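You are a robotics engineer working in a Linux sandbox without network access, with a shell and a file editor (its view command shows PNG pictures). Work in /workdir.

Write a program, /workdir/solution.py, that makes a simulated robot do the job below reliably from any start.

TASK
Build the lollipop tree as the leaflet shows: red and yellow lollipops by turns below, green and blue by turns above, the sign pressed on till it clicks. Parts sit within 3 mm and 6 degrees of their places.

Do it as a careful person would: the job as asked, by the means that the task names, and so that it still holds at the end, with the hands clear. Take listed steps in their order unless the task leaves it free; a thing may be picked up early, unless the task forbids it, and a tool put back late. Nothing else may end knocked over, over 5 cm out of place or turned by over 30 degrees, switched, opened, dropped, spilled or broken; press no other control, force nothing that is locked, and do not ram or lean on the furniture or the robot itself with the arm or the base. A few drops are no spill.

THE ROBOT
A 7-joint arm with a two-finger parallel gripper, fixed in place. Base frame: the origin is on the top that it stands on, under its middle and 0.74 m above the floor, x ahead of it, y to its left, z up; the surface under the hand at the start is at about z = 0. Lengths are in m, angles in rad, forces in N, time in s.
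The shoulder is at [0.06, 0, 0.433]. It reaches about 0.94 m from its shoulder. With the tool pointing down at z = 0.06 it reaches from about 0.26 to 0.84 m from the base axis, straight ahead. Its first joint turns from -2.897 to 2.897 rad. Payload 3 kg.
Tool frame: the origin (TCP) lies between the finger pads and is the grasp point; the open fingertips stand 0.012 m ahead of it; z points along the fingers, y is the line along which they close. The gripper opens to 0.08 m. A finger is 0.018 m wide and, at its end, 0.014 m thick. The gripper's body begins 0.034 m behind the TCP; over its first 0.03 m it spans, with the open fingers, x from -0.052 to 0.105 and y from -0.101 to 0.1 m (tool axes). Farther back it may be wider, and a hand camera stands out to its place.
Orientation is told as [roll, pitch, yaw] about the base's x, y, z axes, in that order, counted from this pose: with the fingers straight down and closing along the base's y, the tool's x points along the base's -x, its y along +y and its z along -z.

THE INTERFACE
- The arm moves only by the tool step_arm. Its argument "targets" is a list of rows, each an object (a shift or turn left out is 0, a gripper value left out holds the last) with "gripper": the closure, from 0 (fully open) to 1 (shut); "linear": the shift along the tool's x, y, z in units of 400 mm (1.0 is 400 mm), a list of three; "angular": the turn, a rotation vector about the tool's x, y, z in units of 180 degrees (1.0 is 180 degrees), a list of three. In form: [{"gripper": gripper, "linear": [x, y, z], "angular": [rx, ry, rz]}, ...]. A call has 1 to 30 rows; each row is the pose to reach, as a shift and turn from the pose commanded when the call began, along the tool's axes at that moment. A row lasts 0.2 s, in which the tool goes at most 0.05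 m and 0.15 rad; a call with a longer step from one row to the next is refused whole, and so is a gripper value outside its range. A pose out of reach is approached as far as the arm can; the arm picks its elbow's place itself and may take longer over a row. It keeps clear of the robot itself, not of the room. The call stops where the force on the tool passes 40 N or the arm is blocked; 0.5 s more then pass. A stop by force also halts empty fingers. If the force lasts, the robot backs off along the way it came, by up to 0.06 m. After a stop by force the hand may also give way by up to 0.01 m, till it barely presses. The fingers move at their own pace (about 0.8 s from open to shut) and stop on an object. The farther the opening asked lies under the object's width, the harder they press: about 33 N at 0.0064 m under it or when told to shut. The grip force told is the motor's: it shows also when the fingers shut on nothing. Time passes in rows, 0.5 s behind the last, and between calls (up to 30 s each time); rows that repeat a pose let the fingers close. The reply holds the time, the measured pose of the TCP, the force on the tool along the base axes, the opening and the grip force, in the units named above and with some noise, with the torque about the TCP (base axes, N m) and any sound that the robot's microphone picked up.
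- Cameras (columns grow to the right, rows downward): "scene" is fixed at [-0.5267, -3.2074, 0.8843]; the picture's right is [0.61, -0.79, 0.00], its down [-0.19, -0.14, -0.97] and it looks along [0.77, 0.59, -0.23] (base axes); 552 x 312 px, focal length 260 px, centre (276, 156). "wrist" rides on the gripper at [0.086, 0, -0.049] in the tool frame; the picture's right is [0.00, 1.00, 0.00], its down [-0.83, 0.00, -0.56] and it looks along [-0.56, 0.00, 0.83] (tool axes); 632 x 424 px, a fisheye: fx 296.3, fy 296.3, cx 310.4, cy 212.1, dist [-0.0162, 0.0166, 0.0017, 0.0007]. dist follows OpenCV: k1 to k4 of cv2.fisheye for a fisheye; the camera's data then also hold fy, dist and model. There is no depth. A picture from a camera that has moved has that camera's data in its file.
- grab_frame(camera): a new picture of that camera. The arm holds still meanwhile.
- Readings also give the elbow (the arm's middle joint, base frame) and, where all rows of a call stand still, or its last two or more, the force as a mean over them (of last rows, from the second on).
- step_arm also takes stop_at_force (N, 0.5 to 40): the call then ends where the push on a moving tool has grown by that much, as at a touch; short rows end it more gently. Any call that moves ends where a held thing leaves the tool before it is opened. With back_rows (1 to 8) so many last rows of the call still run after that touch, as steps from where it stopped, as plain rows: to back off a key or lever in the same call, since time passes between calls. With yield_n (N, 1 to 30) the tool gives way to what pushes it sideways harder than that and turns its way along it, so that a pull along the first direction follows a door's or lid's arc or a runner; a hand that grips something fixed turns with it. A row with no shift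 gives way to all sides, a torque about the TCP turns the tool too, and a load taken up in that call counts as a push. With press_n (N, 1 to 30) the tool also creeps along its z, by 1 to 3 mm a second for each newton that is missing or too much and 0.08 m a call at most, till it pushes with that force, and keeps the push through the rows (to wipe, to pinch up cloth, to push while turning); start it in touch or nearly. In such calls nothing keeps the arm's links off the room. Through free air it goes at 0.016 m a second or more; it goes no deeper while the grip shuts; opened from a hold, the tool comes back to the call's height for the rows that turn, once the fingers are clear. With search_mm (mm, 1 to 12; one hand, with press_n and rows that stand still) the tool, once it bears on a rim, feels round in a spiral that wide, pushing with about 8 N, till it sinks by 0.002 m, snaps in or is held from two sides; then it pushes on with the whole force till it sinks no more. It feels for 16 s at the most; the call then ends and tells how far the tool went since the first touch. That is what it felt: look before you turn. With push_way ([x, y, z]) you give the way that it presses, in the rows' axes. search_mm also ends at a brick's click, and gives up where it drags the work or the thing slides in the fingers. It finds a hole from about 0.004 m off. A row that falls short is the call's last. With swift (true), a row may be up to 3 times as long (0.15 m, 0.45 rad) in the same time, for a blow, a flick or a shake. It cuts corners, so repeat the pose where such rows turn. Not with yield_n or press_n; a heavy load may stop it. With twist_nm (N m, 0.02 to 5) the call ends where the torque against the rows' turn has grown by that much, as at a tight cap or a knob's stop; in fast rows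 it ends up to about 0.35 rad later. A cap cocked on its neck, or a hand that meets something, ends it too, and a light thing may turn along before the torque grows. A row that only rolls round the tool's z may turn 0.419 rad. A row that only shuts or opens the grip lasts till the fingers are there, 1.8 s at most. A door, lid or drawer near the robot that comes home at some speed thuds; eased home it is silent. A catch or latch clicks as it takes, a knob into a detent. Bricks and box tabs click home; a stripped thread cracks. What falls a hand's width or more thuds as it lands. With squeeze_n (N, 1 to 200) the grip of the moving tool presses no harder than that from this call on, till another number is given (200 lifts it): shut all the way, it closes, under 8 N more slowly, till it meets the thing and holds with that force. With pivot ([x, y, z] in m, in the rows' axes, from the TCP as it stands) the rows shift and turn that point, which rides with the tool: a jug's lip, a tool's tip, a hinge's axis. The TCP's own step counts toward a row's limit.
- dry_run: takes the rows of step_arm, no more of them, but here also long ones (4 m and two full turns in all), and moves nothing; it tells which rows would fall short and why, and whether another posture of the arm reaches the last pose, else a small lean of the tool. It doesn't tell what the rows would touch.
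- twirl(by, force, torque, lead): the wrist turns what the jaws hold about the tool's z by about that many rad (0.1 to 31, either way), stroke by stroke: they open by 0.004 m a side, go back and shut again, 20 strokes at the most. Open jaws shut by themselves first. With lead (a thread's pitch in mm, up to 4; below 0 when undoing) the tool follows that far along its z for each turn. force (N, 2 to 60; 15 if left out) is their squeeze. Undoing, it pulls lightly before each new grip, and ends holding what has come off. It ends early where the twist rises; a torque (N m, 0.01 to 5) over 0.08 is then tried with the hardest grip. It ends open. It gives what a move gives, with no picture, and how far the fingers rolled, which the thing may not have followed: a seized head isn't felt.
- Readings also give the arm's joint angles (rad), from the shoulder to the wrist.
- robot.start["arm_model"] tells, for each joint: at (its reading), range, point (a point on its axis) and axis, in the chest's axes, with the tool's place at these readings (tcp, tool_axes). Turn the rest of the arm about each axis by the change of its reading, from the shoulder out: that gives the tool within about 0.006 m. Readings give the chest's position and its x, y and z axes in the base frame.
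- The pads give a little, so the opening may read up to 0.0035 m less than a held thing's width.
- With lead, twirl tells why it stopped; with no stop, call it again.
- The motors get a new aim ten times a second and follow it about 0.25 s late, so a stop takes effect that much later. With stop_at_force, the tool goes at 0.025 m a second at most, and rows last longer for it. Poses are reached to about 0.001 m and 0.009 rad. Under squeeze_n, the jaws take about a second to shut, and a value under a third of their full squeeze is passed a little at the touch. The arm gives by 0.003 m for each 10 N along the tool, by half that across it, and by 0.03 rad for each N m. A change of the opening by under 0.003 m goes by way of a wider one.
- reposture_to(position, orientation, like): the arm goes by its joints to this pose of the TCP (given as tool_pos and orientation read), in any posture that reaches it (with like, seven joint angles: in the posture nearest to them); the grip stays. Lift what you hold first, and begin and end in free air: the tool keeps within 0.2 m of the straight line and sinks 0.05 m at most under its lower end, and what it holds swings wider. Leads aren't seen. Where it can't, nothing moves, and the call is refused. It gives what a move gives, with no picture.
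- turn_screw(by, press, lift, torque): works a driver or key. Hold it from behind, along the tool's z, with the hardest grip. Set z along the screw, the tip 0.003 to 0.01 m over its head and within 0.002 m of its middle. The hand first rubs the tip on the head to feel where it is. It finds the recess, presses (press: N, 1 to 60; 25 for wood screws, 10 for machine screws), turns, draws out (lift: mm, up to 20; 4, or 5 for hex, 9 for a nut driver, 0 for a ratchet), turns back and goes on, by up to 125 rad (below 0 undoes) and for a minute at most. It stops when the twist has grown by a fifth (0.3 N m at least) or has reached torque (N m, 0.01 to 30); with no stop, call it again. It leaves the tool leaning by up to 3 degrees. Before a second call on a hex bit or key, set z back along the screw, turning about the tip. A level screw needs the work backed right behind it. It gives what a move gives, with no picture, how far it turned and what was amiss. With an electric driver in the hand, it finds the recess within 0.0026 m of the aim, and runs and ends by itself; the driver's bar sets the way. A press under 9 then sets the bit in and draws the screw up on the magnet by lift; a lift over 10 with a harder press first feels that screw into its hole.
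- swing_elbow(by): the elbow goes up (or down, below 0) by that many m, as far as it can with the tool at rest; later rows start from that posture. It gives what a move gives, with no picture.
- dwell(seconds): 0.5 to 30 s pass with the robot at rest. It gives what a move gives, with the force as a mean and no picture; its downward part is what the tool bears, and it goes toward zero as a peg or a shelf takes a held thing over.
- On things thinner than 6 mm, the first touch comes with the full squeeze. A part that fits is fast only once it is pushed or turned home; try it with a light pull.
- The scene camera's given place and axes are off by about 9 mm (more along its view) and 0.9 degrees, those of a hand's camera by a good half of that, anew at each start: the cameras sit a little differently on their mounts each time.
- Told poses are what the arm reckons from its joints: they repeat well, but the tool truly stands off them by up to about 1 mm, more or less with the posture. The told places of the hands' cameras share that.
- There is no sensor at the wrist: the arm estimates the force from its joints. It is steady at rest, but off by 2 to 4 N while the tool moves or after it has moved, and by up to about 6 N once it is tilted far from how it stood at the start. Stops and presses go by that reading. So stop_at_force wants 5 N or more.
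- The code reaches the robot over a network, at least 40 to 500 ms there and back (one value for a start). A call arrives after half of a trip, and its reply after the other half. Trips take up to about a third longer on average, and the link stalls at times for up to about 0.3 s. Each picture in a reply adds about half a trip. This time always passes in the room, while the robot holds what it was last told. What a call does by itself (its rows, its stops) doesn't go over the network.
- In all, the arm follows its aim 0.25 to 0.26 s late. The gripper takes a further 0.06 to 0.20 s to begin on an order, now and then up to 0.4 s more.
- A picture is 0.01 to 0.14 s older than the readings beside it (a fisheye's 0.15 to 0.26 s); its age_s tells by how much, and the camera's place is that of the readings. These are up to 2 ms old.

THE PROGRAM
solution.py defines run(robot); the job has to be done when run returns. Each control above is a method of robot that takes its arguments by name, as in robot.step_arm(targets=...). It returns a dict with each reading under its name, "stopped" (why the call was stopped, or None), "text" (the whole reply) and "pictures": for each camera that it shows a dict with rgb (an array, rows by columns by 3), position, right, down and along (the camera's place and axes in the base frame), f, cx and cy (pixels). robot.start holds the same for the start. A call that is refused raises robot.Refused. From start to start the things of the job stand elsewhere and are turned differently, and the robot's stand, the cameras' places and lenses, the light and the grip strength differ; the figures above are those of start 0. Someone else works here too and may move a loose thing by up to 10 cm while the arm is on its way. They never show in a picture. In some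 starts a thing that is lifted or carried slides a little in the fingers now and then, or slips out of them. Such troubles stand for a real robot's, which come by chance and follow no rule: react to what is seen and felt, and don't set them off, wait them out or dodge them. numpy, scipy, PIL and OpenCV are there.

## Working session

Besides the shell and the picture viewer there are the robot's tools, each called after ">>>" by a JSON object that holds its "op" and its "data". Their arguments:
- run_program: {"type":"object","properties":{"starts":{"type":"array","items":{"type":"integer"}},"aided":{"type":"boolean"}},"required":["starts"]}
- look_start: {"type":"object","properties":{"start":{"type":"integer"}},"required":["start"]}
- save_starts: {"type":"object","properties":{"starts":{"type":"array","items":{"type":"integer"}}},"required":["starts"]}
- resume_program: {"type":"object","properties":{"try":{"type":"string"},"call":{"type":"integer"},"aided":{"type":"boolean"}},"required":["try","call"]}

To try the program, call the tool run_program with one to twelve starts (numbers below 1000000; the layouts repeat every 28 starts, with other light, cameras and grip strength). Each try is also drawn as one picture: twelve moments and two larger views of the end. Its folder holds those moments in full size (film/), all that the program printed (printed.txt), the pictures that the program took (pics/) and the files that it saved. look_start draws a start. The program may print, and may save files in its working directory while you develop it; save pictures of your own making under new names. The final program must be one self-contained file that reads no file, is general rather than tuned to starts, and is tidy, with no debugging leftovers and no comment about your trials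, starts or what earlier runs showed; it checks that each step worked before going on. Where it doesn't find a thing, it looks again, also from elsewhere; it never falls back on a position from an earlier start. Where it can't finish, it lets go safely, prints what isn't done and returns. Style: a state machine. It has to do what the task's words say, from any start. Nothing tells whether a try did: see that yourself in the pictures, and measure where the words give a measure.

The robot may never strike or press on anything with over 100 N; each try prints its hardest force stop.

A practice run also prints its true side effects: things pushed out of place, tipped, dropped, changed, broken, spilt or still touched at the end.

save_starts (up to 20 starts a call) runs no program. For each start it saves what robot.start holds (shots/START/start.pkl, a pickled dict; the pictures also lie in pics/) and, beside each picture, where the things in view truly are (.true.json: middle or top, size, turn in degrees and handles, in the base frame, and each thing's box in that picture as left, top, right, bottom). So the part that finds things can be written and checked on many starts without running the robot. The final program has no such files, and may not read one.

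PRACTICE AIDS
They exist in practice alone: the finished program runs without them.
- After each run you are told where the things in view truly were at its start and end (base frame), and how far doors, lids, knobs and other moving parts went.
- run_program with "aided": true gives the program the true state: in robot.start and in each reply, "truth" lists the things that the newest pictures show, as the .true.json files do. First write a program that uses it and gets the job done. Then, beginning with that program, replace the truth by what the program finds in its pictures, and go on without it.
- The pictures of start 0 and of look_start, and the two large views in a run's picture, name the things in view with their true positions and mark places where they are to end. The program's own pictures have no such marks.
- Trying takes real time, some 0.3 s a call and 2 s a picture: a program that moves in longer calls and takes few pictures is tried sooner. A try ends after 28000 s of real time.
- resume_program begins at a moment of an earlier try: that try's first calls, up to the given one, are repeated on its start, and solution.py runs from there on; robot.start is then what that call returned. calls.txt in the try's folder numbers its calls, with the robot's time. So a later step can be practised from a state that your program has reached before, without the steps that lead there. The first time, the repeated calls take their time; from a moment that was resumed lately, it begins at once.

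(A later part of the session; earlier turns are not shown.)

```bash
cd /workdir; cat src/30_camera.py src/35_fit.py src/40_find.py src/45_tree.py src/50_arm.py
```

```text
# ---------------------------------------------------------------- camera

def told_pose(picture):
    u, _, vt = np.linalg.svd(np.array([picture['right'], picture['down'], picture['along']]).T)
    return Pose(u @ vt, picture['position'])


class Rig:
    """What is known about the wrist camera: its told seat on the tool, how far it truly sits
    off that (a twist), and the gains that balance the table to TABLE_RGB."""

    def __init__(self, seat):
        self.seat, self.error, self.gains = seat, np.zeros(6), None


class View:
    """A picture of the wrist camera, taken with the fingers `gap` apart."""

    def __init__(self, picture, rig, gap):
        self.rgb = np.asarray(picture['rgb'], np.float32)
        self.light = linear(self.rgb)
        self.told, self.rig = told_pose(picture), rig
        self.focal = np.array([picture['f'], picture.get('fy', picture['f'])])
        self.centre = np.array([picture['cx'], picture['cy']])
        self.dist = np.append(np.array(picture.get('dist', np.zeros(4)))[::-1], 1)
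        self.size = np.array(self.rgb.shape[1::-1])
        self.hand = np.concatenate([finger_boxes(gap), PALM_BOX])
        self.masks = {}

    @property
    def pose(self):
        return self.told.nudged(self.rig.error)

    @property
    def tool(self):
        return self.told @ self.rig.seat.inverse()

    def project(self, points):
        local = self.pose.inverse()(points)
        radius = np.maximum(norm(local[..., :2]), 1e-9)
        theta = np.minimum(np.arctan2(radius, local[..., 2]), 1.6)
        bent = theta * np.polyval(self.dist, theta * theta)
        return local[..., :2] * (bent / radius)[..., None] * self.focal + self.centre

    def shows(self, points, pixels=None, pad=0.001):
        """Which points lie within the picture and are not hidden by the hand."""
        pixels = self.project(points) if pixels is None else pixels
        shown = (np.all((pixels > 3) & (pixels < self.size - 4), -1)
                 & (norm((pixels - self.centre) / self.focal) < 1.03))
        doubtful = shown & (pixels[..., 1] > self.centre[1])
        into_tool = self.tool.inverse()
        shown[doubtful] = ~boxes_between(self.hand, into_tool(self.pose.p), into_tool(points[doubtful]), pad)
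        return shown

    def sample(self, image, pixels):
        flat = np.asarray(pixels, np.float32).reshape(-1, 2)
        block = np.resize(flat, (len(flat) // 1024 + 1, 1024, 2))
        values = cv2.remap(image, block, None, cv2.INTER_LINEAR, borderMode=cv2.BORDER_REPLICATE)
        return values.reshape((-1,) + image.shape[2:])[:len(flat)].reshape(pixels.shape[:-1] + image.shape[2:])

    def mask(self, paint):
        """1 where the picture has this paint, else 0."""
        if self.rig.gains is None:
            return PAINTS[paint].covers(cv2.cvtColor(self.rgb, cv2.COLOR_RGB2HSV)).astype(np.float32)
        if paint not in self.masks:
            balanced = cv2.GaussianBlur(self.rgb, (0, 0), 0.8) * self.rig.gains.astype(np.float32)
            self.masks[paint] = PAINTS[paint].covers(cv2.cvtColor(balanced, cv2.COLOR_RGB2HSV)).astype(np.float32)
        return self.masks[paint]

    def edges(self, pixels, normals, contrast, reach):
        """Offsets along the normals to the nearest fitting edges, and how strong these are."""
        steps = np.arange(-reach - 2, reach + 2.01, 0.5)
        line = pixels[:, None] + steps[:, None] * normals[:, None]
        beside = (normals[:, ::-1] * [1, -1])[:, None]
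        profile = sum(self.sample(self.light, line + k * beside) for k in (-1, 0, 1)) / 3
        level = ndimage.uniform_filter1d(profile.mean(2), 17, axis=1, mode='nearest')[..., None] + 0.004
        drop = -ndimage.gaussian_filter1d(np.concatenate([profile, tint(profile)], 2), 1.4, 1, 1, mode='nearest')
        drop = np.concatenate([drop[..., :3] * 232 / level ** 0.55, drop[..., 3:] * 600], 2)
        strength = np.where(contrast.any(1)[:, None], np.maximum(np.sum(drop * contrast[:, None], 2), 0),
                            norm(drop[..., :3]))
        peak = (strength[:, 1:-1] >= strength[:, :-2]) & (strength[:, 1:-1] >= strength[:, 2:])
        merit = peak * (np.minimum(strength, 40) * np.exp(-0.5 * (steps / reach) ** 2))[:, 1:-1]
        row, best = np.arange(len(pixels)), merit.argmax(1) + 1
        before, at, after = (strength[row, best + k] for k in (-1, 0, 1))
        shift = np.clip(0.25 * (before - after) / np.minimum(before - 2 * at + after, -1e-9), -0.5, 0.5)
        return steps[best] + shift, at * (merit.max(1) > 0)
# ---------------------------------------------------------------- fitting outlines

LEVEL = np.array([0.02, 0.02, 2e-5, 2e-4, 2e-4, 0.3])
MOUNT_SPREAD = np.array([0.006] * 3 + [0.012] * 3)
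LEAST_EDGE = 5.0


def match(view, part, reach, others=()):
    """Outline points of the part, their normals in the picture, and the edges found near them."""
    eye = view.pose.p
    spacing = 2.5 * norm(eye - part.pose(part.shape.core.mean(0))) / view.focal[0]
    points, tangents, outward, contrast = part.shape.outline(part.pose.inverse()(eye), spacing)
    points = part.pose(points)
    seen = view.shows(points)
    for other in others:
        if other is not part and seen.any():
            seen &= ~other.hides(points, eye)
    points, tangents, outward = points[seen], tangents[seen] @ part.pose.R.T, outward[seen] @ part.pose.R.T
    if not len(points):
        return points, np.zeros((0, 2)), np.zeros(0), np.zeros(0)
    pixels = view.project(points)
    normals = unit(view.project(points + 1e-4 * tangents) - pixels)[:, ::-1] * [1, -1]
    normals *= np.sign(np.sum((view.project(points + 1e-4 * outward) - pixels) * normals, 1))[:, None]
    return (points, normals) + view.edges(pixels, normals, contrast[seen], reach)


def support(part, views, others=(), within=1.2):
    """The share of the part's visible outline that lies on edges, and the number of points tried."""
    found = [match(view, part, 1.5 * within, others)[2:] for view in views]
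    offsets, strengths = (np.concatenate(column) for column in zip(*found))
    merit = (np.abs(offsets) < within) * np.clip(strengths / LEAST_EDGE - 0.5, 0, 1)
    return merit.sum() / max(len(merit), 1), len(merit)


def fit(parts, views, spread=LEVEL, reaches=(6, 4, 2, 2), others=(), calibrate=False):
    """Moves the parts until their outlines lie on the edges in the views. `spread` tells how far
    each may shift and turn along its own axes. With calibrate, the camera's seat is solved too."""
    rig, count = views[0].rig, len(parts)
    priors = [part.pose for part in parts]
    firmness = np.concatenate([np.tile(spread, count), MOUNT_SPREAD if calibrate else np.full(6, 1e-9)]) ** -2.0
    for reach in reaches:
        rows, offsets, weights = [], [], []
        for k, part in enumerate(parts):
            for view in views:
                points, normals, offset, strength = match(view, part, reach, others)
                pixels, eye = view.project(points), view.pose
                slope = np.stack([np.sum((view.project(points + 1e-5 * way) - pixels) * normals, 1) / 1e-5
                                  for way in np.eye(3)], 1)
                row = np.zeros((len(points), 6 * count + 6))
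                for column, frame, sign in ((6 * k, part.pose, 1), (6 * count, eye, -1)):
                    row[:, column:column + 3] = sign * slope @ frame.R
                    row[:, column + 3:column + 6] = sign * np.cross(points - frame.p, slope) @ frame.R
                rows.append(row)
                offsets.append(offset)
                weights.append(np.clip(strength / LEAST_EDGE - 0.7, 0, 2) / 2)
        rows, offsets, weights = np.vstack(rows), np.concatenate(offsets), np.concatenate(weights)
        moves = [prior.inverse() @ part.pose for prior, part in zip(priors, parts)]
        strayed = np.concatenate([np.append(move.p, turn_of(move.R)) for move in moves] + [rig.error * calibrate])
        step = np.zeros(len(firmness))
        for scale in np.geomspace(reach, max(reach / 5, 0.4), 6):
            weighted = rows.T * (weights / (1 + ((offsets - rows @ step) / scale) ** 2) ** 1.5)
            step = np.linalg.solve(weighted @ rows + np.diag(firmness), weighted @ offsets - firmness * strayed)
        for k, part in enumerate(parts):
            part.pose = part.pose.nudged(step[6 * k:6 * k + 6])
        if calibrate:
            rig.error = rig.error + step[-6:]
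# ---------------------------------------------------------------- finding things

CELL = 0.004
BOARD_TOP = 0.012
HEAD_IN_BLOCK = 0.089


def disc_kernel(inner, outer):
    steps = np.arange(-np.ceil(outer / CELL), np.ceil(outer / CELL) + 1) * CELL
    radius = np.hypot(*np.meshgrid(steps, steps))
    kernel = ((radius >= inner) & (radius <= outer)).astype(np.float32)
    return kernel / kernel.sum()


class Chart:
    """A plan of the area about a centre, onto which the views are laid at a chosen height."""

    def __init__(self, views, centre, reach):
        self.views, self.layers = views, {}
        self.grid = np.mgrid[-reach:reach:CELL, -reach:reach:CELL, 0:1][..., 0].transpose(1, 2, 0) + centre * FLAT
        self.on_table = True
        if views[0].rig.gains is not None:
            self.on_table = cv2.filter2D(self.share('table', 0.0), -1, disc_kernel(0, 0.12)) > 0.12

    def share(self, paint, z):
        """For each cell, the share of the views that see the paint at this height."""
        if z not in self.layers:
            points = self.grid + z * UP
            pixels = [view.project(points) for view in self.views]
            self.layers[z] = [(at.astype(np.float32), view.shows(points, at)) for view, at in zip(self.views, pixels)]
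        seen = sum(view.sample(view.mask(paint), at) * shown for view, (at, shown) in zip(self.views, self.layers[z]))
        count = sum(shown.astype(np.float32) for _, shown in self.layers[z])
        return seen / np.maximum(count, min(len(self.views), 2))

    def patch(self, paint, z, radius):
        """For each cell, how clearly a round patch of the paint lies about it at this height."""
        share = self.share(paint, z)
        return np.maximum(cv2.filter2D(share, -1, disc_kernel(0, 0.9 * radius))
                          - cv2.filter2D(share, -1, disc_kernel(radius + 0.006, radius + 0.018)), 0)

    def peaks(self, score, apart, least, most):
        peak = (score >= ndimage.maximum_filter(score, 2 * int(apart / CELL) + 1)) & (score > least) & self.on_table
        return self.grid[peak][np.argsort(-score[peak])[:most]]

    def at(self, layer, points):
        cells = np.rint((points[..., :2] - self.grid[0, 0, :2]) / CELL).astype(int)
        return np.pad(layer, 1)[tuple(np.moveaxis(np.clip(cells + 1, 0, np.add(layer.shape, 1)), -1, 0))]


def painted(part, views, others=()):
    """The share of the part's body that shows its paint."""
    points, values = part.pose(part.shape.core), []
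    for view in views:
        seen = view.shows(points)
        for other in others:
            if other is not part:
                seen &= ~other.hides(points, view.pose.p)
        values.extend(view.sample(view.mask(part.shape.paint), view.project(points))[seen])
    return np.mean(values) if values else 0.0


def likeness(part, views, others=(), within=1.2):
    """From 0 to 1: how well outline and colour bear out that the part is there."""
    share, tried = support(part, views, others, within)
    return share * min(tried / 20, 1) * min(painted(part, views, others) / 0.4, 1)


def best_fit(shape, poses, views, others=(), spread=LEVEL, reaches=(8, 5, 3, 2), within=1.2):
    """The part fitted from the most promising of these poses, and its likeness."""
    parts = [Part(shape, pose) for pose in poses]
    if not parts:
        return None, 0.0
    for part in parts:
        fit([part], views, spread, reaches[:2], others)
    parts.sort(key=lambda part: -likeness(part, views, others, 1.5 * within))
    fit(parts[:1], views, spread, reaches[2:], others)
    return parts[0], likeness(parts[0], views, others, within)


def standing_poses(shape, chart):
    """Poses worth trying for a part that stands as it was laid out."""
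    if shape is FOOT:
        return [upright(p) for p in chart.peaks(chart.patch('teal', 0.015, 0.07), 0.07, 0.3, 3)]
    if shape in (LARGE_TIER, SMALL_TIER):
        return [upright(p, yaw) for p in chart.peaks(chart.patch('white', 0.008, shape.radius), 0.04, 0.3, 2)
                for yaw in np.arange(0, 2 * np.pi / len(shape.mouths) - 0.01, np.pi / 16)]
    if shape is SPACER:
        score = chart.patch('teal', BOARD_TOP + 0.024, 0.011)
        return [upright(p + BOARD_TOP * UP) for p in chart.peaks(score, 0.012, 0.1, 6)]
    if shape is SIGN:
        score = chart.patch('pink', BOARD_TOP + SIGN_MIDDLE, 0.02) * (0.1 + chart.patch('teal', BOARD_TOP + 0.01, 0.01))
        return [upright(p + BOARD_TOP * UP, yaw) for p in chart.peaks(score, 0.02, 0.01, 3)
                for yaw in np.arange(0, np.pi, np.pi / 6)]
    score = chart.patch(shape.paint, HEAD_IN_BLOCK, 0.014)
    return [upright(p + HEAD_IN_BLOCK * UP) for p in chart.peaks(score, 0.014, 0.15, 6)]


def table_gains(views, foot):
    """Colour gains that make the table round the foot look like TABLE_RGB."""
    points = foot.pose(ring(0.1, 0, 72))
    colours = np.vstack([view.sample(view.rgb, view.project(points))[view.shows(points)] for view in views])
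    return TABLE_RGB / np.median(colours, 0)


def leaflet_points(across, up):
    """Points of the leaflet's sheet about the middle of its lower edge; across runs -1..1, up 0..1."""
    across, up = np.meshgrid(across, up)
    return np.stack([0.21 * across, 0.11 * up, 0.26 * up], -1).reshape(-1, 3)


def leaflet_beads(chart):
    """Spheres that cover the leaflet on its stand."""
    rows = (-0.08, 0.08, 0.3, 0.5, 0.75)
    across = np.array([-1.25, -1.1, -0.9, -0.7, -0.45, -0.15, 0.15, 0.45, 0.7, 0.9, 1.1, 1.25])
    white = [chart.share('white', 0.26 * up) for up in rows]
    middles = chart.grid[::3, ::3][white[2][::3, ::3] > 0.5]
    best, sheet = 0.0, None
    for yaw in np.arange(0, 2 * np.pi, np.pi / 45) if len(middles) else ():
        frame = upright(-turn(UP * yaw) @ (leaflet_points(0, rows[2])[0] * [1, 1, 0]), yaw)
        score = sum(chart.at(layer, middles[:, None] + frame(leaflet_points(across, up)))
                    @ np.where((np.abs(across) < 1) & (up > 0), 1.0, -1.5) for layer, up in zip(white, rows))
        if score.max() > best:
            best, sheet = score.max(), frame.shifted(middles[score.argmax()])
    if best < 12:
        return np.zeros((0, 4))
    centres = sheet(leaflet_points(np.linspace(-1, 1, 22), np.linspace(0, 1, 15)) + [0, 0.008, -0.004])
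    return np.column_stack([centres, np.full(len(centres), 0.026)])


def carton_beads(chart, parts):
    """Spheres that cover what is teal and bulky but no part of the kit."""
    bulky = (cv2.filter2D(chart.share('teal', 0.05), -1, disc_kernel(0, 0.02)) > 0.4) & chart.on_table
    places = chart.grid[::4, ::4][bulky[::4, ::4]]
    for part in parts:
        if part.shape.paint in ('teal', 'pink'):
            places = places[norm((places - part.pose.p)[:, :2]) > (0.1 if part.shape is FOOT else 0.04)]
    return np.vstack([np.column_stack([places + z * UP, np.full(len(places), 0.025)]) for z in (0.04, 0.08)])
# ---------------------------------------------------------------- the tree

SEATS = {LARGE_TIER: 0.040, SPACER: 0.074, SMALL_TIER: 0.118, SIGN: 0.169}
TIER_PAINTS = {LARGE_TIER: ('red', 'yellow'), SMALL_TIER: ('green', 'blue')}
ON_POLE = np.array([0.005, 0.005, 1e-4, 0.002, 0.002, 0.1])


class Tree:
    """The foot, the parts on its pole from the bottom up, and the paint in each filled socket."""

    def __init__(self, foot):
        self.stack, self.filled = [foot], {}

    def part(self, shape):
        return next(part for part in self.stack if part.shape is shape)

    @property
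    def guide(self):
        """The uppermost wide part, by which the pole is located."""
        return [part for part in self.stack if part.shape not in (SPACER, SIGN)][-1]

    def seat(self, shape, yaw=0.0):
        return upright(self.guide.pose.p * FLAT + SEATS[shape] * UP, yaw)

    def lollipop_seat(self, tier, index):
        return self.part(tier).pose @ tier.mouths[index] @ Pose(p=(0, 0, STICK_REACH - SOCKET_DEPTH))

    def parts(self):
        return self.stack + [Part(LOLLIPOPS[paint], self.lollipop_seat(*socket))
                             for socket, paint in self.filled.items()]

    def paint_for(self, tier, index):
        """As the leaflet shows from above: greens in line with the sign, reds under the upper sockets."""
        first, second = TIER_PAINTS[tier]
        for (other_tier, other), paint in self.filled.items():
            if other_tier is tier:
                return first if (paint == first) == ((index - other) % 2 == 0) else second
        over = self.part(SIGN if tier is SMALL_TIER else SMALL_TIER).pose.yaw
        period = 4 * np.pi / len(tier.mouths)
        return first if abs(wrap(bearing(self.lollipop_seat(tier, index).axis) - over, period)) < period / 4 else second

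    def open_sockets(self, paint):
        return [(tier, index) for tier in TIER_PAINTS for index in range(len(tier.mouths))
                if (tier, index) not in self.filled and self.paint_for(tier, index) == paint]

    def wanted(self):
        """The shapes that may go on next, in the leaflet's order."""
        if len(self.stack) <= len(SEATS):
            return [list(SEATS)[len(self.stack) - 1]]
        for paints in TIER_PAINTS.values():
            shapes = [LOLLIPOPS[paint] for paint in paints if self.open_sockets(paint)]
            if shapes:
                return shapes
        return []

    def track(self, part, views, others):
        """Measures one of its parts anew and takes the rest along; tells whether it was seen."""
        others = [other for other in self.parts() if other is not part] + list(others)
        found, score = best_fit(part.shape, [upright(part.pose.p, part.pose.yaw)], views, others,
                                LEVEL if part.shape is FOOT else ON_POLE)
        if score < 0.5:
            return False
        shift = (found.pose.p - part.pose.p) * FLAT
        for other in self.stack:
            other.pose = other.pose.shifted(shift)
        part.pose = Pose(found.pose.R, part.pose.p)
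        return True
# ---------------------------------------------------------------- the arm

ROW_TURN = 0.12
MOST_ROWS = 30


class Arm:
    """Moves the tool, works the gripper and takes pictures."""

    def __init__(self, robot):
        self.robot, self.kinematics = robot, Kinematics(robot.start)
        self.offset, self.sounds = np.zeros(3), []
        self.note(robot.start)
        self.seats = []
        self.rig = Rig(self.told.inverse() @ told_pose(robot.start['pictures']['wrist']))

    def note(self, reply):
        self.told = Pose(Rotation.from_euler('xyz', reply['orientation']).as_matrix() @ TOOL_DOWN, reply['tool_pos'])
        self.posture, self.gap = np.array(reply['joint angles']), reply['finger_gap']
        self.stopped = reply['stopped']
        self.sounds += [str(reply['heard'])] if reply.get('heard') else []

    @property
    def pose(self):
        """The tool's pose, in the frame in which the camera measures."""
        return self.told.shifted(self.offset)

    def call(self, control, **arguments):
        try:
            self.note(control(**arguments))
        except self.robot.Refused as refusal:
            self.stopped = str(refusal)
        return not self.stopped

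    def near(self, pose):
        distance, angle = self.pose.gap_to(pose)
        return distance < 0.004 and angle < 0.04

    def move(self, *poses, step=0.04, rest=0, **options):
        """Goes along straight lines through the poses; tells whether the last was reached."""
        path = [self.pose]
        for pose in poses:
            start, (distance, angle) = path[-1], path[-1].gap_to(pose)
            count = max(1, int(np.ceil(max(distance / step, angle / ROW_TURN))))
            path += [start.towards(pose, k / count) for k in range(1, count + 1)]
        path = path[1:] + path[-1:] * rest
        for first in range(0, len(path), MOST_ROWS):
            chunk, back = path[first:first + MOST_ROWS], self.pose.inverse()
            rows = [{'linear': (move.p / 0.4).tolist(), 'angular': (turn_of(move.R) / np.pi).tolist()}
                    for move in (back @ pose for pose in chunk)]
            if not (self.call(self.robot.step_arm, targets=rows, **options) and self.near(chunk[-1])):
                return False
        return True

    def travel(self, pose, posture):
        """Goes by the joints, through free air, to the pose in that posture."""
        orientation = Rotation.from_matrix(pose.R @ TOOL_DOWN.T).as_euler('xyz')
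        return self.call(self.robot.reposture_to, position=(pose.p - self.offset).tolist(),
                         orientation=orientation.tolist(), like=posture.tolist()) and self.near(pose)

    def set_gap(self, gap):
        self.call(self.robot.step_arm, targets=[{'gripper': float(np.clip(1 - gap / FULL_GAP, 0, 1))}])

    def look(self, learn_seat=False):
        view = View(self.robot.grab_frame(camera='wrist')['pictures']['wrist'], self.rig, self.gap)
        if learn_seat:
            self.seats.append(self.told.inverse() @ view.told)
            self.rig.seat = Pose(Rotation.from_matrix([seat.R for seat in self.seats]).mean().as_matrix(),
                                 np.mean([seat.p for seat in self.seats], 0))
        self.offset = np.clip(view.tool.p - self.told.p, -0.0015, 0.0015)
        return view
```

```bash
cd /workdir; cat src/55_plan.py src/70_job.py
```

```text
# ---------------------------------------------------------------- planning

TRAVEL_HEIGHT = 0.40
LOOSE_TOP = 0.115
FINGER_ROOM, BODY_ROOM = 0.006, 0.02
LEAST_ROOM = 0.25
ARM_TWISTS = np.array([[0, 0, 0, 0, 0, 0, 0], [-0.8, 0, 0.8, 0, 0, 0, 0], [0.8, 0, -0.8, 0, 0, 0, 0],
                       [0, 0, 0, 0, 1.5, 0, 0], [0, 0, 0, 0, -1.5, 0, 0]])


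def box_beads(low, high, radius):
    """Spheres that fill a box."""
    steps = [np.linspace(a + radius, b - radius, int((b - a) / radius)) for a, b in zip(low, high)]
    centres = np.stack(np.meshgrid(*steps), -1).reshape(-1, 3)
    return np.column_stack([centres, np.full(len(centres), radius)])


ROBOT_BEADS = np.vstack([box_beads((0.1, -0.13, 0.055), (0.175, 0.22, 0.1), 0.02),
                         [[0.06, 0, z, 0.075] for z in np.arange(0.14, 0.5, 0.05)]])


def hand_room(poses, gap, beads):
    """For each tool pose, the free space round the hand, as a share of what is comfortable."""
    boxes = np.concatenate([finger_boxes(gap), BODY_BOXES])
    comfort = np.where(np.arange(len(boxes)) < len(boxes) - len(BODY_BOXES), FINGER_ROOM, BODY_ROOM)
    rooms = []
    for pose in poses:
        lowest = pose.p[2] + (boxes * pose.R[2]).min(1).sum(1)
        local = pose.inverse()(beads[:, :3])
        close = np.all(np.abs(local - [0.03, 0, -0.05]) - beads[:, 3:] < [0.11, 0.125, 0.085], 1)
        gaps = box_gaps(boxes, local[close]) - beads[close, 3:]
        rooms.append(min(np.min(gaps / comfort, initial=1), np.min(lowest / comfort)))
    return np.array(rooms)


def link_room(kinematics, postures, beads):
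    """Like hand_room, for the forearm and the wrist."""
    R, _, points, _ = kinematics.forward(postures)
    flange, elbow, wrist = points[:, 6], points[:, 3], points[:, 4]
    centres = np.stack([flange - depth * R[:, :, 2] for depth in (0.03, 0.09, 0.14)]
                       + [wrist + share * (elbow - wrist) for share in (0, 0.2, 0.4)], 1)
    beads = beads[beads[:, 2] > centres[..., 2].min() - 0.16]
    gaps = np.min(norm(centres[:, :, None] - beads[:, :3]) - beads[:, 3], 2, initial=1)
    return (np.minimum(gaps, centres[..., 2]).min(1) - 0.06) / BODY_ROOM


def along(path, spacing=0.02):
    """Poses at short intervals along a path."""
    return [a.towards(b, share) for a, b in zip(path, path[1:])
            for share in np.linspace(0, 1, int(a.gap_to(b)[0] / spacing) + 2)[1:]]


def raised(pose, height):
    return pose.shifted(UP * max(height - pose.p[2], 0))


def aloft(pose):
    """The pose at travelling height over this one, or as near to that as the arm is at ease."""
    out = (pose.p - ROBOT_BEADS[-1, :3]) * FLAT
    return raised(pose, TRAVEL_HEIGHT).shifted(unit(out) * (np.clip(norm(out), 0.35, 0.72) - norm(out)))


class Route:
    """A way for the tool from travelling height down to a contact (path) and off again (back)."""

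    def __init__(self, path, back, choice, cost):
        self.path, self.back, self.choice, self.cost, self.posture = path, back, choice, cost, None


def tightness(room):
    return 2 * (1 - room) ** 2


def best_route(kinematics, routes, gap, beads):
    """The cheapest of the routes that the arm can follow with room to spare, or None."""
    if not routes:
        return None
    beads = beads[norm((beads[:, :3] - routes[0].path[-1].p) * FLAT) < 0.45]
    rooms = hand_room([route.path[-1] for route in routes], gap, beads)
    routes, rooms = [route for route, room in zip(routes, rooms) if room > LEAST_ROOM], rooms[rooms > LEAST_ROOM]
    for twist in ARM_TWISTS if routes else ():
        ends = [route.path[-1] for route in routes]
        postures = kinematics.natural(np.array([end.R for end in ends]), np.array([end.p for end in ends])) + twist
        reached, strain = np.ones(len(routes), bool), np.zeros(len(routes))
        for k in reversed(range(len(routes[0].path))):
            before = postures
            postures, solved = kinematics.inverse([route.path[k] for route in routes], before)
            reached &= solved & (link_room(kinematics, postures, beads) > LEAST_ROOM)
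            reached &= (k == len(routes[0].path) - 1) | (np.abs(postures - before).max(1) < 1.0)
            strain = np.maximum(strain, kinematics.strain(postures))
        costs, best = np.array([route.cost for route in routes]) + strain, None
        for k in sorted(np.flatnonzero(reached), key=lambda k: costs[k] + tightness(rooms[k])):
            if best is not None and costs[k] + tightness(rooms[k]) > best.cost - 0.05:
                break
            route = routes[k]
            room = hand_room(along(route.path + route.back), gap, beads).min()
            if room > LEAST_ROOM and (best is None or costs[k] + tightness(room) < best.cost):
                best = Route(route.path, route.back, route.choice, costs[k] + tightness(room))
                best.posture = postures[k]
        if best is not None:
            return best
    return None


# ---------------------------------------------------------------- grips and routes

FULL_TURN = np.arange(0, 2 * np.pi, np.pi / 18)
BACK_OFF = Pose(p=(0, 0, -0.035))
ENTRY_GAP = 0.008


class Grip:
    """How a part is taken: where on its axis, how far short of that the tool stays, how wide the
    part is there, and the tool's leans (pitch, roll) against that axis."""

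    def __init__(self, height, short, width, opening, pitches, rolls=(0.0,)):
        self.height, self.short, self.width, self.opening = height, short, width, opening
        self.leans = sorted(((pitch, roll) for pitch in pitches for roll in rolls), key=lean_cost)

    def tool(self, yaw, lean):
        """The tool's pose in the part's frame."""
        return Pose(tool_axes(yaw, *lean), self.height * UP) @ Pose(p=-self.short * UP)


def lean_cost(lean):
    return 1.5 * lean[0] ** 2 + 4 * lean[1] ** 2


GRIPS = {LARGE_TIER: Grip(0.034, 0, 0.026, 0.04, (0, 0.15, 0.3, -0.2, -0.35)),
         SMALL_TIER: Grip(0.034, 0, 0.026, 0.038, (0, 0.15, 0.3, -0.2, -0.35)),
         SPACER: Grip(0.04, 0, 0.0216, 0.036, (0, 0.25, 0.45, 0.6, 0.75, -0.3)),
         SIGN: Grip(SIGN_MIDDLE, 0.016, 0.008, 0.066, (0, 0.25, 0.45, 0.6, 0.75, 0.9, -0.3))}
GRIPS.update({shape: Grip(0, 0, 0.032, 0.044, (0, 0.2, 0.4, 0.6, 0.8, -0.2, -0.38), (0, 0.3, -0.3))
              for shape in LOLLIPOPS.values()})


def pick_route(part, yaw, lean):
    grasp = part.pose @ GRIPS[part.shape].tool(yaw, lean)
    beads = part.beads()
    clear = grasp.shifted(UP * max(LOOSE_TOP - np.min(beads[:, 2] - beads[:, 3]), 0.05))
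    askew = wrap(yaw, np.pi) if part.shape is SIGN else 0.0
    return Route([aloft(clear), clear, grasp @ BACK_OFF, grasp], [clear], (yaw, lean), 2 * askew ** 2)


def pick_routes(part, lean):
    return [pick_route(part, yaw, lean) for yaw in FULL_TURN if part.shape is not SIGN or abs(wrap(yaw, np.pi)) < 1.0]


def pole_route(tree, shape, hold, yaw):
    """The way onto the pole, as far down as the palm allows. The yaw counts from the part below."""
    goal = tree.seat(shape, tree.guide.pose.yaw + yaw)
    seated = goal @ hold.inverse()
    entry = seated.shifted(UP * (POLE_TOP + ENTRY_GAP - goal.p[2]))
    room = (PALM - 0.002 - 0.005 * norm(seated.axis * FLAT)) / -seated.axis[2]
    end = seated if shape is SIGN else raised(seated, POLE_TOP - room)
    above = entry.shifted(0.04 * UP)
    return Route([aloft(above), above, entry, end], [end @ BACK_OFF, above], yaw, 0.0)


def socket_route(tree, hold, socket, spin):
    goal = tree.lollipop_seat(*socket) @ upright((0, 0, 0), spin)
    end = goal @ hold.inverse()
    entry = end.shifted(goal.axis * (SOCKET_DEPTH + ENTRY_GAP))
    above = entry.shifted(goal.axis * 0.04)
    outward = unit(end.R[:, 0] * FLAT) @ unit(goal.axis * FLAT)
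    return Route([aloft(above), above, entry, end], [end @ BACK_OFF, above], (socket, spin), 1 - outward)


def fit_route(tree, shape, hold, choice):
    return pole_route(tree, shape, hold, choice) if shape in SEATS else socket_route(tree, hold, *choice)


def fit_routes(tree, shape, hold):
    if shape in SEATS:
        yaws = {SMALL_TIER: np.arange(8) * np.pi / 4, SIGN: np.arange(4) * np.pi / 2}.get(shape, FULL_TURN)
        return [pole_route(tree, shape, hold, yaw) for yaw in yaws]
    routes = [socket_route(tree, hold, socket, spin) for socket in tree.open_sockets(shape.paint) for spin in FULL_TURN]
    return [route for route in routes if route.cost < 0.9]
# ---------------------------------------------------------------- the job

IN_HAND = np.array([0.001, 0.001, 0.001, 0.05, 0.05, 0.1])
TOUCH = 6.0


class Job:
    """The state machine: each state is a method that returns the next one."""

    def __init__(self, robot):
        self.arm = Arm(robot)
        self.tree, self.loose, self.blocks, self.fixtures = None, [], [], ROBOT_BEADS
        self.part = self.hold = self.route = None
        self.setbacks = 0

    def run(self):
        state = self.seek_foot
        while state:
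            state = state()

    # ---- what stands about

    def others(self):
        return [part for part in self.tree.parts() + self.loose + self.blocks if part is not self.part]

    def beads(self, pole=True):
        beads = np.vstack([self.fixtures] + [part.beads() for part in self.others()])
        return beads if pole else beads[norm((beads[:, :3] - self.tree.guide.pose.p) * FLAT) > 0.002]

    def rise(self):
        return self.arm.pose.p[2] > TRAVEL_HEIGHT - 0.005 or self.arm.move(aloft(self.arm.pose))

    def view_from(self, pose, learn_seat=False):
        postures, reached = self.arm.kinematics.inverse([pose])
        if reached[0] and self.arm.travel(pose, postures[0]):
            self.arm.move(pose)
            return [self.arm.look(learn_seat)]
        return []

    def setback(self, reason, state):
        print(reason)
        self.setbacks += 1
        return state if self.setbacks < 8 else self.finish

    # ---- states

    def seek_foot(self):
        views = [self.arm.look()]
        self.rise()
        for angle in (0.0, 0.7, -0.7, 1.3, -1.3, None):
            poses = standing_poses(FOOT, Chart(views, np.array([0.4, 0, 0]), 0.8))
            if poses:
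                self.tree = Tree(Part(FOOT, poses[0]))
                return self.survey
            if angle is not None:
                views += self.view_from(Pose(tool_axes(angle, -0.2), 0.45 * heading(angle) + 0.42 * UP))
        return self.finish

    def survey(self):
        rig, foot = self.arm.rig, self.tree.stack[0]
        self.rise()
        self.arm.set_gap(FULL_GAP)
        views, first = [], rig.gains is None
        for k, side in enumerate((-1.55, 0.0, 1.55, 3.1)):
            yaw = bearing(foot.pose.p - self.arm.kinematics.points[0]) + side
            high = Pose(tool_axes(yaw, -0.3), foot.pose.p - 0.08 * heading(yaw) + 0.41 * UP)
            low = Pose(tool_axes(yaw), foot.pose.p - 0.02 * heading(yaw) + (0.27 if first else 0.33) * UP)
            for pose in (low, high) if k % 2 else (high, low):
                views += self.view_from(pose, first)
        return self.take_stock(views)

    def take_stock(self, views):
        rig, foot = self.arm.rig, self.tree.stack[0]
        first = rig.gains is None
        if first:
            foot.pose = standing_poses(FOOT, Chart(views, foot.pose.p, 0.25))[0]
            fit([foot], views, reaches=(12, 8, 5, 3), calibrate=True)
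            rig.gains = table_gains(views, foot)
        chart = Chart(views, foot.pose.p, 0.75)
        self.loose = []
        for shape in list(SEATS)[len(self.tree.stack) - 1:]:
            part, score = best_fit(shape, standing_poses(shape, chart), views, self.tree.parts(), within=2.0)
            if score > 0.6:
                self.loose.append(part)
                if first and shape in TIER_PAINTS:
                    fit([foot] + self.loose, views, reaches=(4, 3, 2, 2), calibrate=True)
        self.blocks = []
        for paint, shape in LOLLIPOPS.items():
            found = []
            for pose in standing_poses(shape, chart):
                block = Part(BLOCK_PIECE, upright(pose.p * FLAT))
                found.append((*best_fit(shape, [pose], views, [block], reaches=(4, 3, 2, 2), within=1.6), block))
            count = (4 if paint in TIER_PAINTS[LARGE_TIER] else 2) - list(self.tree.filled.values()).count(paint)
            for part, score, block in sorted(found, key=lambda entry: -entry[1])[:count]:
                if score > 0.25:
                    self.loose.append(part)
                    self.blocks.append(block)
        self.fixtures = np.vstack([ROBOT_BEADS, leaflet_beads(chart), carton_beads(chart, self.loose + [foot])])
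        return self.choose

    def plan_pick(self):
        """The best route to the part with a grip that can also bring it home."""
        grip, best, best_cost = GRIPS[self.part.shape], None, np.inf
        around, at_tree = np.vstack([self.beads(), self.part.beads()]), self.beads(pole=False)
        for lean in grip.leans:
            if lean_cost(lean) + 0.2 >= best_cost:
                break
            pick = best_route(self.arm.kinematics, pick_routes(self.part, lean), grip.opening, around)
            if pick and lean_cost(lean) + pick.cost < best_cost:
                hold = grip.tool(0.0, lean).inverse()
                home = best_route(self.arm.kinematics, fit_routes(self.tree, self.part.shape, hold), grip.opening,
                                  at_tree)
                if home and lean_cost(lean) + pick.cost + home.cost < best_cost:
                    best, best_cost = pick, lean_cost(lean) + pick.cost + home.cost
        return best

    def choose(self):
        wanted = self.tree.wanted()
        if not wanted:
            return self.finish
        for self.part in sorted((part for part in self.loose if part.shape in wanted), key=lambda p: norm(p.pose.p)):
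            self.route = self.plan_pick()
            if self.route:
                return self.approach
        self.part = None
        return self.setback('No part to go on with was found within reach.', self.survey)

    def approach(self):
        arm, part = self.arm, self.part
        self.rise()
        arm.travel(self.route.path[0], self.route.posture)
        arm.set_gap(GRIPS[part.shape].opening)
        for stage in (1, 2):
            if not arm.move(self.route.path[stage], rest=1):
                return self.setback('The way to the part was barred.', self.survey)
            found, score = best_fit(part.shape, [part.pose], [arm.look()], self.others(), within=2.0)
            if score < 0.4:
                arm.move(self.route.path[1])
                return self.setback('The part is no longer where it was.', self.survey)
            part.pose = found.pose
            self.route = pick_route(part, *self.route.choice)
        return self.grasp

    def grasp(self):
        arm, part, grip = self.arm, self.part, GRIPS[self.part.shape]
        if not arm.move(*self.route.path[2:], step=0.01, stop_at_force=10):
            arm.move(*self.route.path[2:0:-1])
            return self.setback('The fingers met something.', self.survey)
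        arm.set_gap(0.0)
        if abs(arm.gap - grip.width) > 0.004:
            arm.set_gap(grip.opening)
            arm.move(*self.route.path[2:0:-1])
            return self.setback('The grip missed.', self.survey)
        if part.shape is SIGN:
            part.pose = part.pose @ upright((0, 0, 0), wrap(self.route.choice[0], np.pi))
        self.hold = arm.pose.inverse() @ part.pose
        self.loose.remove(part)
        arm.move(arm.pose.shifted(0.03 * UP), step=0.01)
        arm.move(*self.route.back, rest=1)
        return self.carry

    def gauge(self, view):
        """Measures how the part sits in the fingers; tells whether it is there."""
        self.part.pose = view.tool @ self.hold
        found, score = best_fit(self.part.shape, [self.part.pose], [view], self.others(), IN_HAND, within=2.0)
        if score > 0.3:
            self.part.pose, self.hold = found.pose, view.tool.inverse() @ found.pose
        return score > 0.3

    def carry(self):
        arm, shape = self.arm, self.part.shape
        if not self.gauge(arm.look()):
            return self.setback('The part is not in the fingers.', self.finish)
        self.route = best_route(arm.kinematics, fit_routes(self.tree, shape, self.hold), GRIPS[shape].opening,
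                                self.beads(pole=False))
        if not self.route:
            return self.setback('No way home.', self.finish)
        self.rise()
        arm.travel(self.route.path[0], self.route.posture)
        return self.align

    def align(self):
        arm, shape, choice = self.arm, self.part.shape, self.route.choice
        guide = self.tree.guide if shape in SEATS else self.tree.part(choice[0][0])
        for stage in (0, 1, 2, 2, 2):
            if not arm.move(self.route.path[stage], rest=1):
                return self.setback('The way to the tree was barred.', self.finish)
            view = arm.look()
            if not self.gauge(view):
                return self.setback('The part is not in the fingers.', self.finish)
            if not self.tree.track(guide, [view], [self.part]):
                return self.setback('The tree is no longer where it was.', self.finish)
            self.route = fit_route(self.tree, shape, self.hold, choice)
            if stage == 2 and norm((arm.pose @ self.hold).p - (self.route.path[2] @ self.hold).p) < 0.001:
                break
        return self.insert

    def insert(self):
        arm, shape, (entry, end) = self.arm, self.part.shape, self.route.path[2:]
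        way = unit(end.p - entry.p)
        arm.move(entry)
        arm.sounds = []
        arm.move(end.shifted(way * (0.004 if shape not in SEATS or shape is SIGN else 0)), step=0.002 if shape not in (LARGE_TIER, SPACER) else 0.005, stop_at_force=TOUCH)
        print('insert short', round((end.p - arm.pose.p) @ way, 4), arm.stopped, arm.sounds)
        if (end.p - arm.pose.p) @ way > 0.008:
            arm.move(entry)
            return self.setback('The part did not go in.', self.align)
        return self.release

    def release(self):
        arm, shape = self.arm, self.part.shape
        pose = arm.pose @ self.hold
        arm.set_gap(GRIPS[shape].opening)
        arm.move(arm.pose @ BACK_OFF, step=0.02)
        arm.move(self.route.back[-1], rest=1)
        if shape in SEATS:
            self.tree.stack.append(Part(shape, self.tree.seat(shape, pose.yaw)))
        else:
            self.tree.filled[self.route.choice[0]] = shape.paint
        arm.look()
        self.part = self.hold = None
        return self.choose

    def finish(self):
        self.rise()
        return None


def run(robot):
    Job(robot).run()
```

```bash
cd /workdir; cat harness.py rec.py mkworld.py t_plan.py t_diag.py lay.py mk.sh build.sh; ls runs
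```

```text
# ================= DEV HARNESS
import pickle as _pk, time as _tm, sys as _sys, traceback as _tb
class _Rec:
    def __init__(s, robot):
        s._r, s.start, s.Refused, s.n, s.clock = robot, robot.start, robot.Refused, 0, 0
        s.f = open('rec.pkl', 'wb'); _pk.dump(('start', {}, robot.start), s.f)
    def __getattr__(s, name):
        def f(**kw):
            s.n += 1
            try: r = getattr(s._r, name)(**kw)
            except s.Refused as e:
                _pk.dump((name, kw, str(e)), s.f); _log('   REFUSED', name, e); raise
            _pk.dump((name, kw, r), s.f); s.f.flush()
            if r.get('stopped') or r.get('heard'): _log('   call', s.n, name, 'stopped:', r.get('stopped'), 'heard:', r.get('heard'), r.get('contact_force'))
            s.clock = r.get('clock', getattr(s, 'clock', 0))
            return r
        return f
_LOG = None
def _log(*a):
    print(*a, file=_LOG or _sys.stdout, flush=True)
def _f(p): return np.round(np.array(p) * 1000, 1).tolist()
_print = print
def _instrument(rec):
    g = globals()
    def wrap_state(name):
        fn = getattr(Job, name)
        def w(self, *a, **k):
            t = _tm.time(); n = rec.n
            _log(f'[{n}] t={getattr(rec, "clock", 0):.0f} {name}', self.part.shape.name if self.part else '')
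            r = fn(self, *a, **k)
            if name in ('choose', 'carry') and self.route is not None and self.part: _log('   route', self.part.shape.name, _f(self.part.pose.p), _fmt(self.route.choice), round(self.route.cost, 2), np.round(self.route.posture, 2) if self.route.posture is not None else '', f'{_tm.time() - t:.1f}s')
            if name == 'survey': _log('   loose', [(p.shape.name[:6], _f(p.pose.p)) for p in self.loose], 'foot', _f(self.tree.stack[0].pose.p), 'err', _f(self.arm.rig.error))
            return r
        setattr(Job, name, w)
    for name in _STATES: 
        if hasattr(Job, name): wrap_state(name)
    bf = g['best_fit']
    def best_fit(shape, poses, views, *a, **k):
        p, s = bf(shape, poses, views, *a, **k)
        if len(views) == 1 and p is not None:
            d = poses[0].inverse() @ p.pose
            _log(f'   fit@{rec.n} {shape.name} score {s:.2f} shift', _f(p.pose.p - poses[0].p), 'turn', np.round(np.degrees(turn_of(d.R)), 1).tolist())
            _FITS.append((rec.n, shape.name, p.pose.R, p.pose.p, poses[0].R, poses[0].p, s, views[0].rig.error, views[0].rig.gains, views[0].rig.seat.R, views[0].rig.seat.p))
        return p, s
    g['best_fit'] = best_fit
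    sb = Job.setback
    def setback(self, reason, *a):
        _log('   SETBACK', reason, '|', self.arm.stopped); return sb(self, reason, *a)
    Job.setback = setback
def _fmt(c):
    if isinstance(c, tuple): return '(' + ' '.join(_fmt(x) for x in c) + ')'
    return c.name if isinstance(c, Shape) else str(round(float(c), 2))
_FITS = []
_STATES = 'seek_foot survey choose approach grasp carry align insert release finish check inspect put_back press search'.split()
_run = run
def run(robot):
    global _LOG
    _LOG = open('log.txt', 'w')
    rec = _Rec(robot); _instrument(rec); t = _tm.time()
    try: _run(rec)
    except Exception: _log(_tb.format_exc()); print(_tb.format_exc()[-600:])
    _pk.dump(_FITS, open('fits.pkl', 'wb'))
    print('calls', rec.n, 'clock', rec.clock, 'real', round(_tm.time() - t))
from dev import *
import sys
np.set_printoptions(precision=2,suppress=True,linewidth=200)
SH={s.name:s for s in [FOOT,LARGE_TIER,SMALL_TIER,SPACER,SIGN,*LOLLIPOPS.values()]}
def rundir(r): return sorted(glob.glob(f'runs/{r}*'))[-1]
class Run:
    def __init__(s,r):
        s.dir=rundir(r); s.calls=[]
        with open(s.dir+'/rec.pkl','rb') as f:
            while True:
                try: s.calls.append(pickle.load(f))
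                except Exception: break
        try: s.fits=pickle.load(open(s.dir+'/fits.pkl','rb'))
        except Exception: s.fits=[]
    def state(s,n):
        while not isinstance(s.calls[n][2],dict) or 'finger_gap' not in s.calls[n][2]: n-=1
        return s.calls[n][2]
    def looks(s): return [n for n,c in enumerate(s.calls) if c[0]=='grab_frame']
    def view(s,n):
        f=min(s.fits,key=lambda f:abs(f[0]-n)); rig=Rig(Pose(f[9],f[10])); rig.error,rig.gains=f[7],f[8]
        return View(s.calls[n][2]['pictures']['wrist'],rig,s.state(n)['finger_gap'])
    def parts(s,n,prior=False): return [Part(SH[f[1]],Pose(*(f[4:6] if prior else f[2:4]))) for f in s.fits if f[0]==n and f[1] in SH]
if __name__=='__main__':
    R=Run(sys.argv[1]); cols=int(sys.argv[2]); sc=float(sys.argv[3]); box=list(map(int,sys.argv[4].split(','))) if ',' in sys.argv[4] else None; ims=[]
    for a in sys.argv[5:]:
        n=int(a.rstrip('r')); v=R.view(n); P=[] if a.endswith('r') else R.parts(n)
        im=draw(v,P,P,sc=sc)
        if box: x,y,w,h=[int(b*sc) for b in box]; im=np.ascontiguousarray(im[y:y+h,x:x+w])
        cv2.putText(im,a,(4,14),0,0.5,(0,255,255),1); ims.append(im)
    show.grid(ims,cols)
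from rec import *
import types
def world(vs,start,foot):
    job=Job(types.SimpleNamespace(start=start)); job.arm.rig=vs[0].rig; job.arm.rig.error=np.zeros(6); job.arm.rig.gains=None
    job.tree=Tree(Part(FOOT,upright(foot*FLAT))); job.take_stock(vs)
    return dict(start={k:v for k,v in start.items()},foot=job.tree.stack[0].pose,loose=[(p.shape.name,p.pose) for p in job.loose],blocks=[p.pose for p in job.blocks],fixtures=job.fixtures)
if __name__=='__main__':
  for a in sys.argv[1:]:
    if a.startswith('r'):
        R=Run(a[1:]); s=int(R.dir.split('start')[1])%28; looks=R.looks()[1:9]; vs=[R.view(n) for n in looks]
        for v in vs: v.rig=vs[0].rig
        st=R.calls[0][2]; vs[0].rig.gains=None; foot=standing_poses(FOOT,Chart(vs,np.array([0.4,0,0]),0.8))[0].p
    else:
        s=int(a); vs=load_views(f'data/s{s}/v*.pkl'); st=pickle.load(open(f'data/s{s}/start.pkl','rb')); foot=np.array([t for t in truth_of(s) if 'foot' in t['name']][0]['centre'])
    w=world(vs,st,foot); print(s,len(w['loose'])); pickle.dump(w,open(f'worlds/{s}.pk','wb'))
from rec import *
import types,time,os
def fmt(c):
    if isinstance(c, tuple): return '(' + ' '.join(fmt(x) for x in c) + ')'
    return c.name[0] if isinstance(c, Shape) else str(round(float(c), 2))
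def load(s):
    w=pickle.load(open(f'worlds/{s}.pk','rb')); job=Job(types.SimpleNamespace(start=w['start']))
    job.tree=Tree(Part(FOOT,w['foot'])); job.loose=[Part(SH[n],p) for n,p in w['loose']]; job.blocks=[Part(BLOCK_PIECE,p) for p in w['blocks']]; job.fixtures=w['fixtures']
    return job
def sim(s,verbose):
    job=load(s); out=[]; t0=time.time()
    while job.tree.wanted():
        t=time.time(); st=job.choose()
        if st!=job.approach:
            sh=job.tree.wanted()[0]; out.append('FAIL '+sh.name)
            if sh not in SEATS: out.append(str([(p.shape.paint,p.pose.p[:2].round(2)) for p in job.loose])+str([(fmt(k),p) for p in ('red','yellow','green','blue') for k in job.tree.open_sockets(p)])); break
            job.loose=[p for p in job.loose if p.shape is not sh]; job.tree.stack.append(Part(sh,job.tree.seat(sh,job.tree.guide.pose.yaw))); continue
        p,r=job.part,job.route; g=GRIPS[p.shape]; hold=g.tool(0.0 if p.shape is SIGN else r.choice[0],r.choice[1]).inverse(); job.loose.remove(p)
        h=best_route(job.arm.kinematics,fit_routes(job.tree,p.shape,hold),g.opening,job.beads(pole=False))
        if h is None: out.append('NOHOME '+p.shape.name); break
        if verbose: print(p.shape.name[:6],p.pose.p[:2],fmt(r.choice),round(r.cost,2),r.posture,'|',fmt(h.choice),round(h.cost,2),h.posture,round(time.time()-t,1))
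        out.append(f'{r.cost:.1f}/{h.cost:.1f}'+(f'<{r.choice[1][0]},{r.choice[1][1]}>' if any(r.choice[1]) else ''))
        if p.shape in SEATS: job.tree.stack.append(Part(p.shape,job.tree.seat(p.shape,job.tree.guide.pose.yaw+h.choice)))
        else: job.tree.filled[h.choice[0]]=p.shape.paint
        job.part=None
    print(s,f'{time.time()-t0:.0f}s',*out,flush=True)
if __name__=='__main__':
    for s in ([int(a) for a in sys.argv[1:]] or sorted(int(f[:-3]) for f in os.listdir('worlds'))): sim(s,len(sys.argv)==2)
from t_plan import *
def diag(K,routes,gap,beads,tag):
    if not routes: print(tag,'none'); return
    rooms=hand_room([r.path[-1] for r in routes],gap,beads)
    ends=[r.path[-1] for r in routes]; q=K.natural(np.array([e.R for e in ends]),np.array([e.p for e in ends])); ok=rooms>LEAST_ROOM; out=[f'n {len(routes)} room {ok.sum()} max {rooms.max():.2f}']
    for k in reversed(range(len(routes[0].path))):
        b=q; q,s=K.inverse([r.path[k] for r in routes],b); ok&=s; a=ok.sum(); lr=link_room(K,q,beads); 
        i=np.argmax(ok*(2+rooms)); ok&=lr>LEAST_ROOM; out.append(f'| k{k} ik {a} link {ok.sum()}'+(f' {q[i]}' if a and k==3 else ''))
    out.append(str(np.array([hand_room(along(routes[i].path+routes[i].back),gap,beads).min() for i in np.flatnonzero(ok)])))
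    print(tag,*out)
if __name__=='__main__':
    job=load(int(sys.argv[1])); K=job.arm.kinematics; what=sys.argv[2]; print('foot',job.tree.guide.pose.p)
    if what=='near':
        b=bearing(job.tree.guide.pose.p-K.points[0])
        for sh in SEATS: job.tree.stack.append(Part(sh,job.tree.seat(sh,b+float(sys.argv[3])))); job.loose=[p for p in job.loose if p.shape is not sh]
        job.tree.filled={(LARGE_TIER,k):('red','yellow')[k%2] for k in (3,5)}
        g=GRIPS[LOLLIPOPS['red']]
        for lean in g.leans[:9]:
            hold=g.tool(0,lean).inverse(); routes=[r for r in (socket_route(job.tree,hold,(LARGE_TIER,4),s) for s in FULL_TURN) if r.cost<0.9]
            diag(K,routes,g.opening,job.beads(pole=False),lean)
    else:
        job.part=[p for p in job.loose if p.shape.name.startswith(what)][0]; g=GRIPS[job.part.shape]; print(job.part.pose.p,job.part.pose.yaw)
        for sh in SEATS:
            if sh is job.part.shape: break
            job.loose=[p for p in job.loose if p.shape is not sh]
        for lean in g.leans: diag(K,pick_routes(job.part,lean),g.opening,np.vstack([job.beads(),job.part.beads()]),lean)
from dev import *
def layout(s):
    T={}
    L=[t for f in glob.glob(f'shots/{s}/**/*.true.json',recursive=True) for t in (lambda j:j if isinstance(j,list) else j.get('things',j))(json.load(open(f)))]
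    L+=truth_of(s)
    for t in L: T[(t['name'],tuple(np.round(t['centre'],3)))]=t
    return list(T.values())
if __name__=='__main__':
    import collections
    for s in range(28):
        if s!=16: c=collections.Counter(t['name'] for t in layout(s)); print(s,[c[n] for n in ('tree foot','large tier','small tier','spacer tube','swirl sign','large lollipop','lollipop block','leaflet')],end=' | ')
#!/bin/bash
cd /workdir; ./build.sh; cat core.py harness.py > solution.py; python3 -c "import solution"
#!/bin/bash
cd /workdir
python3 - <<'PY'
import glob
open('core.py','w').write('\n\n'.join(open(f).read() for f in sorted(glob.glob('src/*.py'))))
PY
002_start1
004_start0
005_start2
006_start2
007_start2
008_start0
008_start1
008_start10
008_start11
008_start15
008_start18
008_start21
008_start27
008_start3
008_start6
009_start2
010_start2
011_start2
012_start15
```

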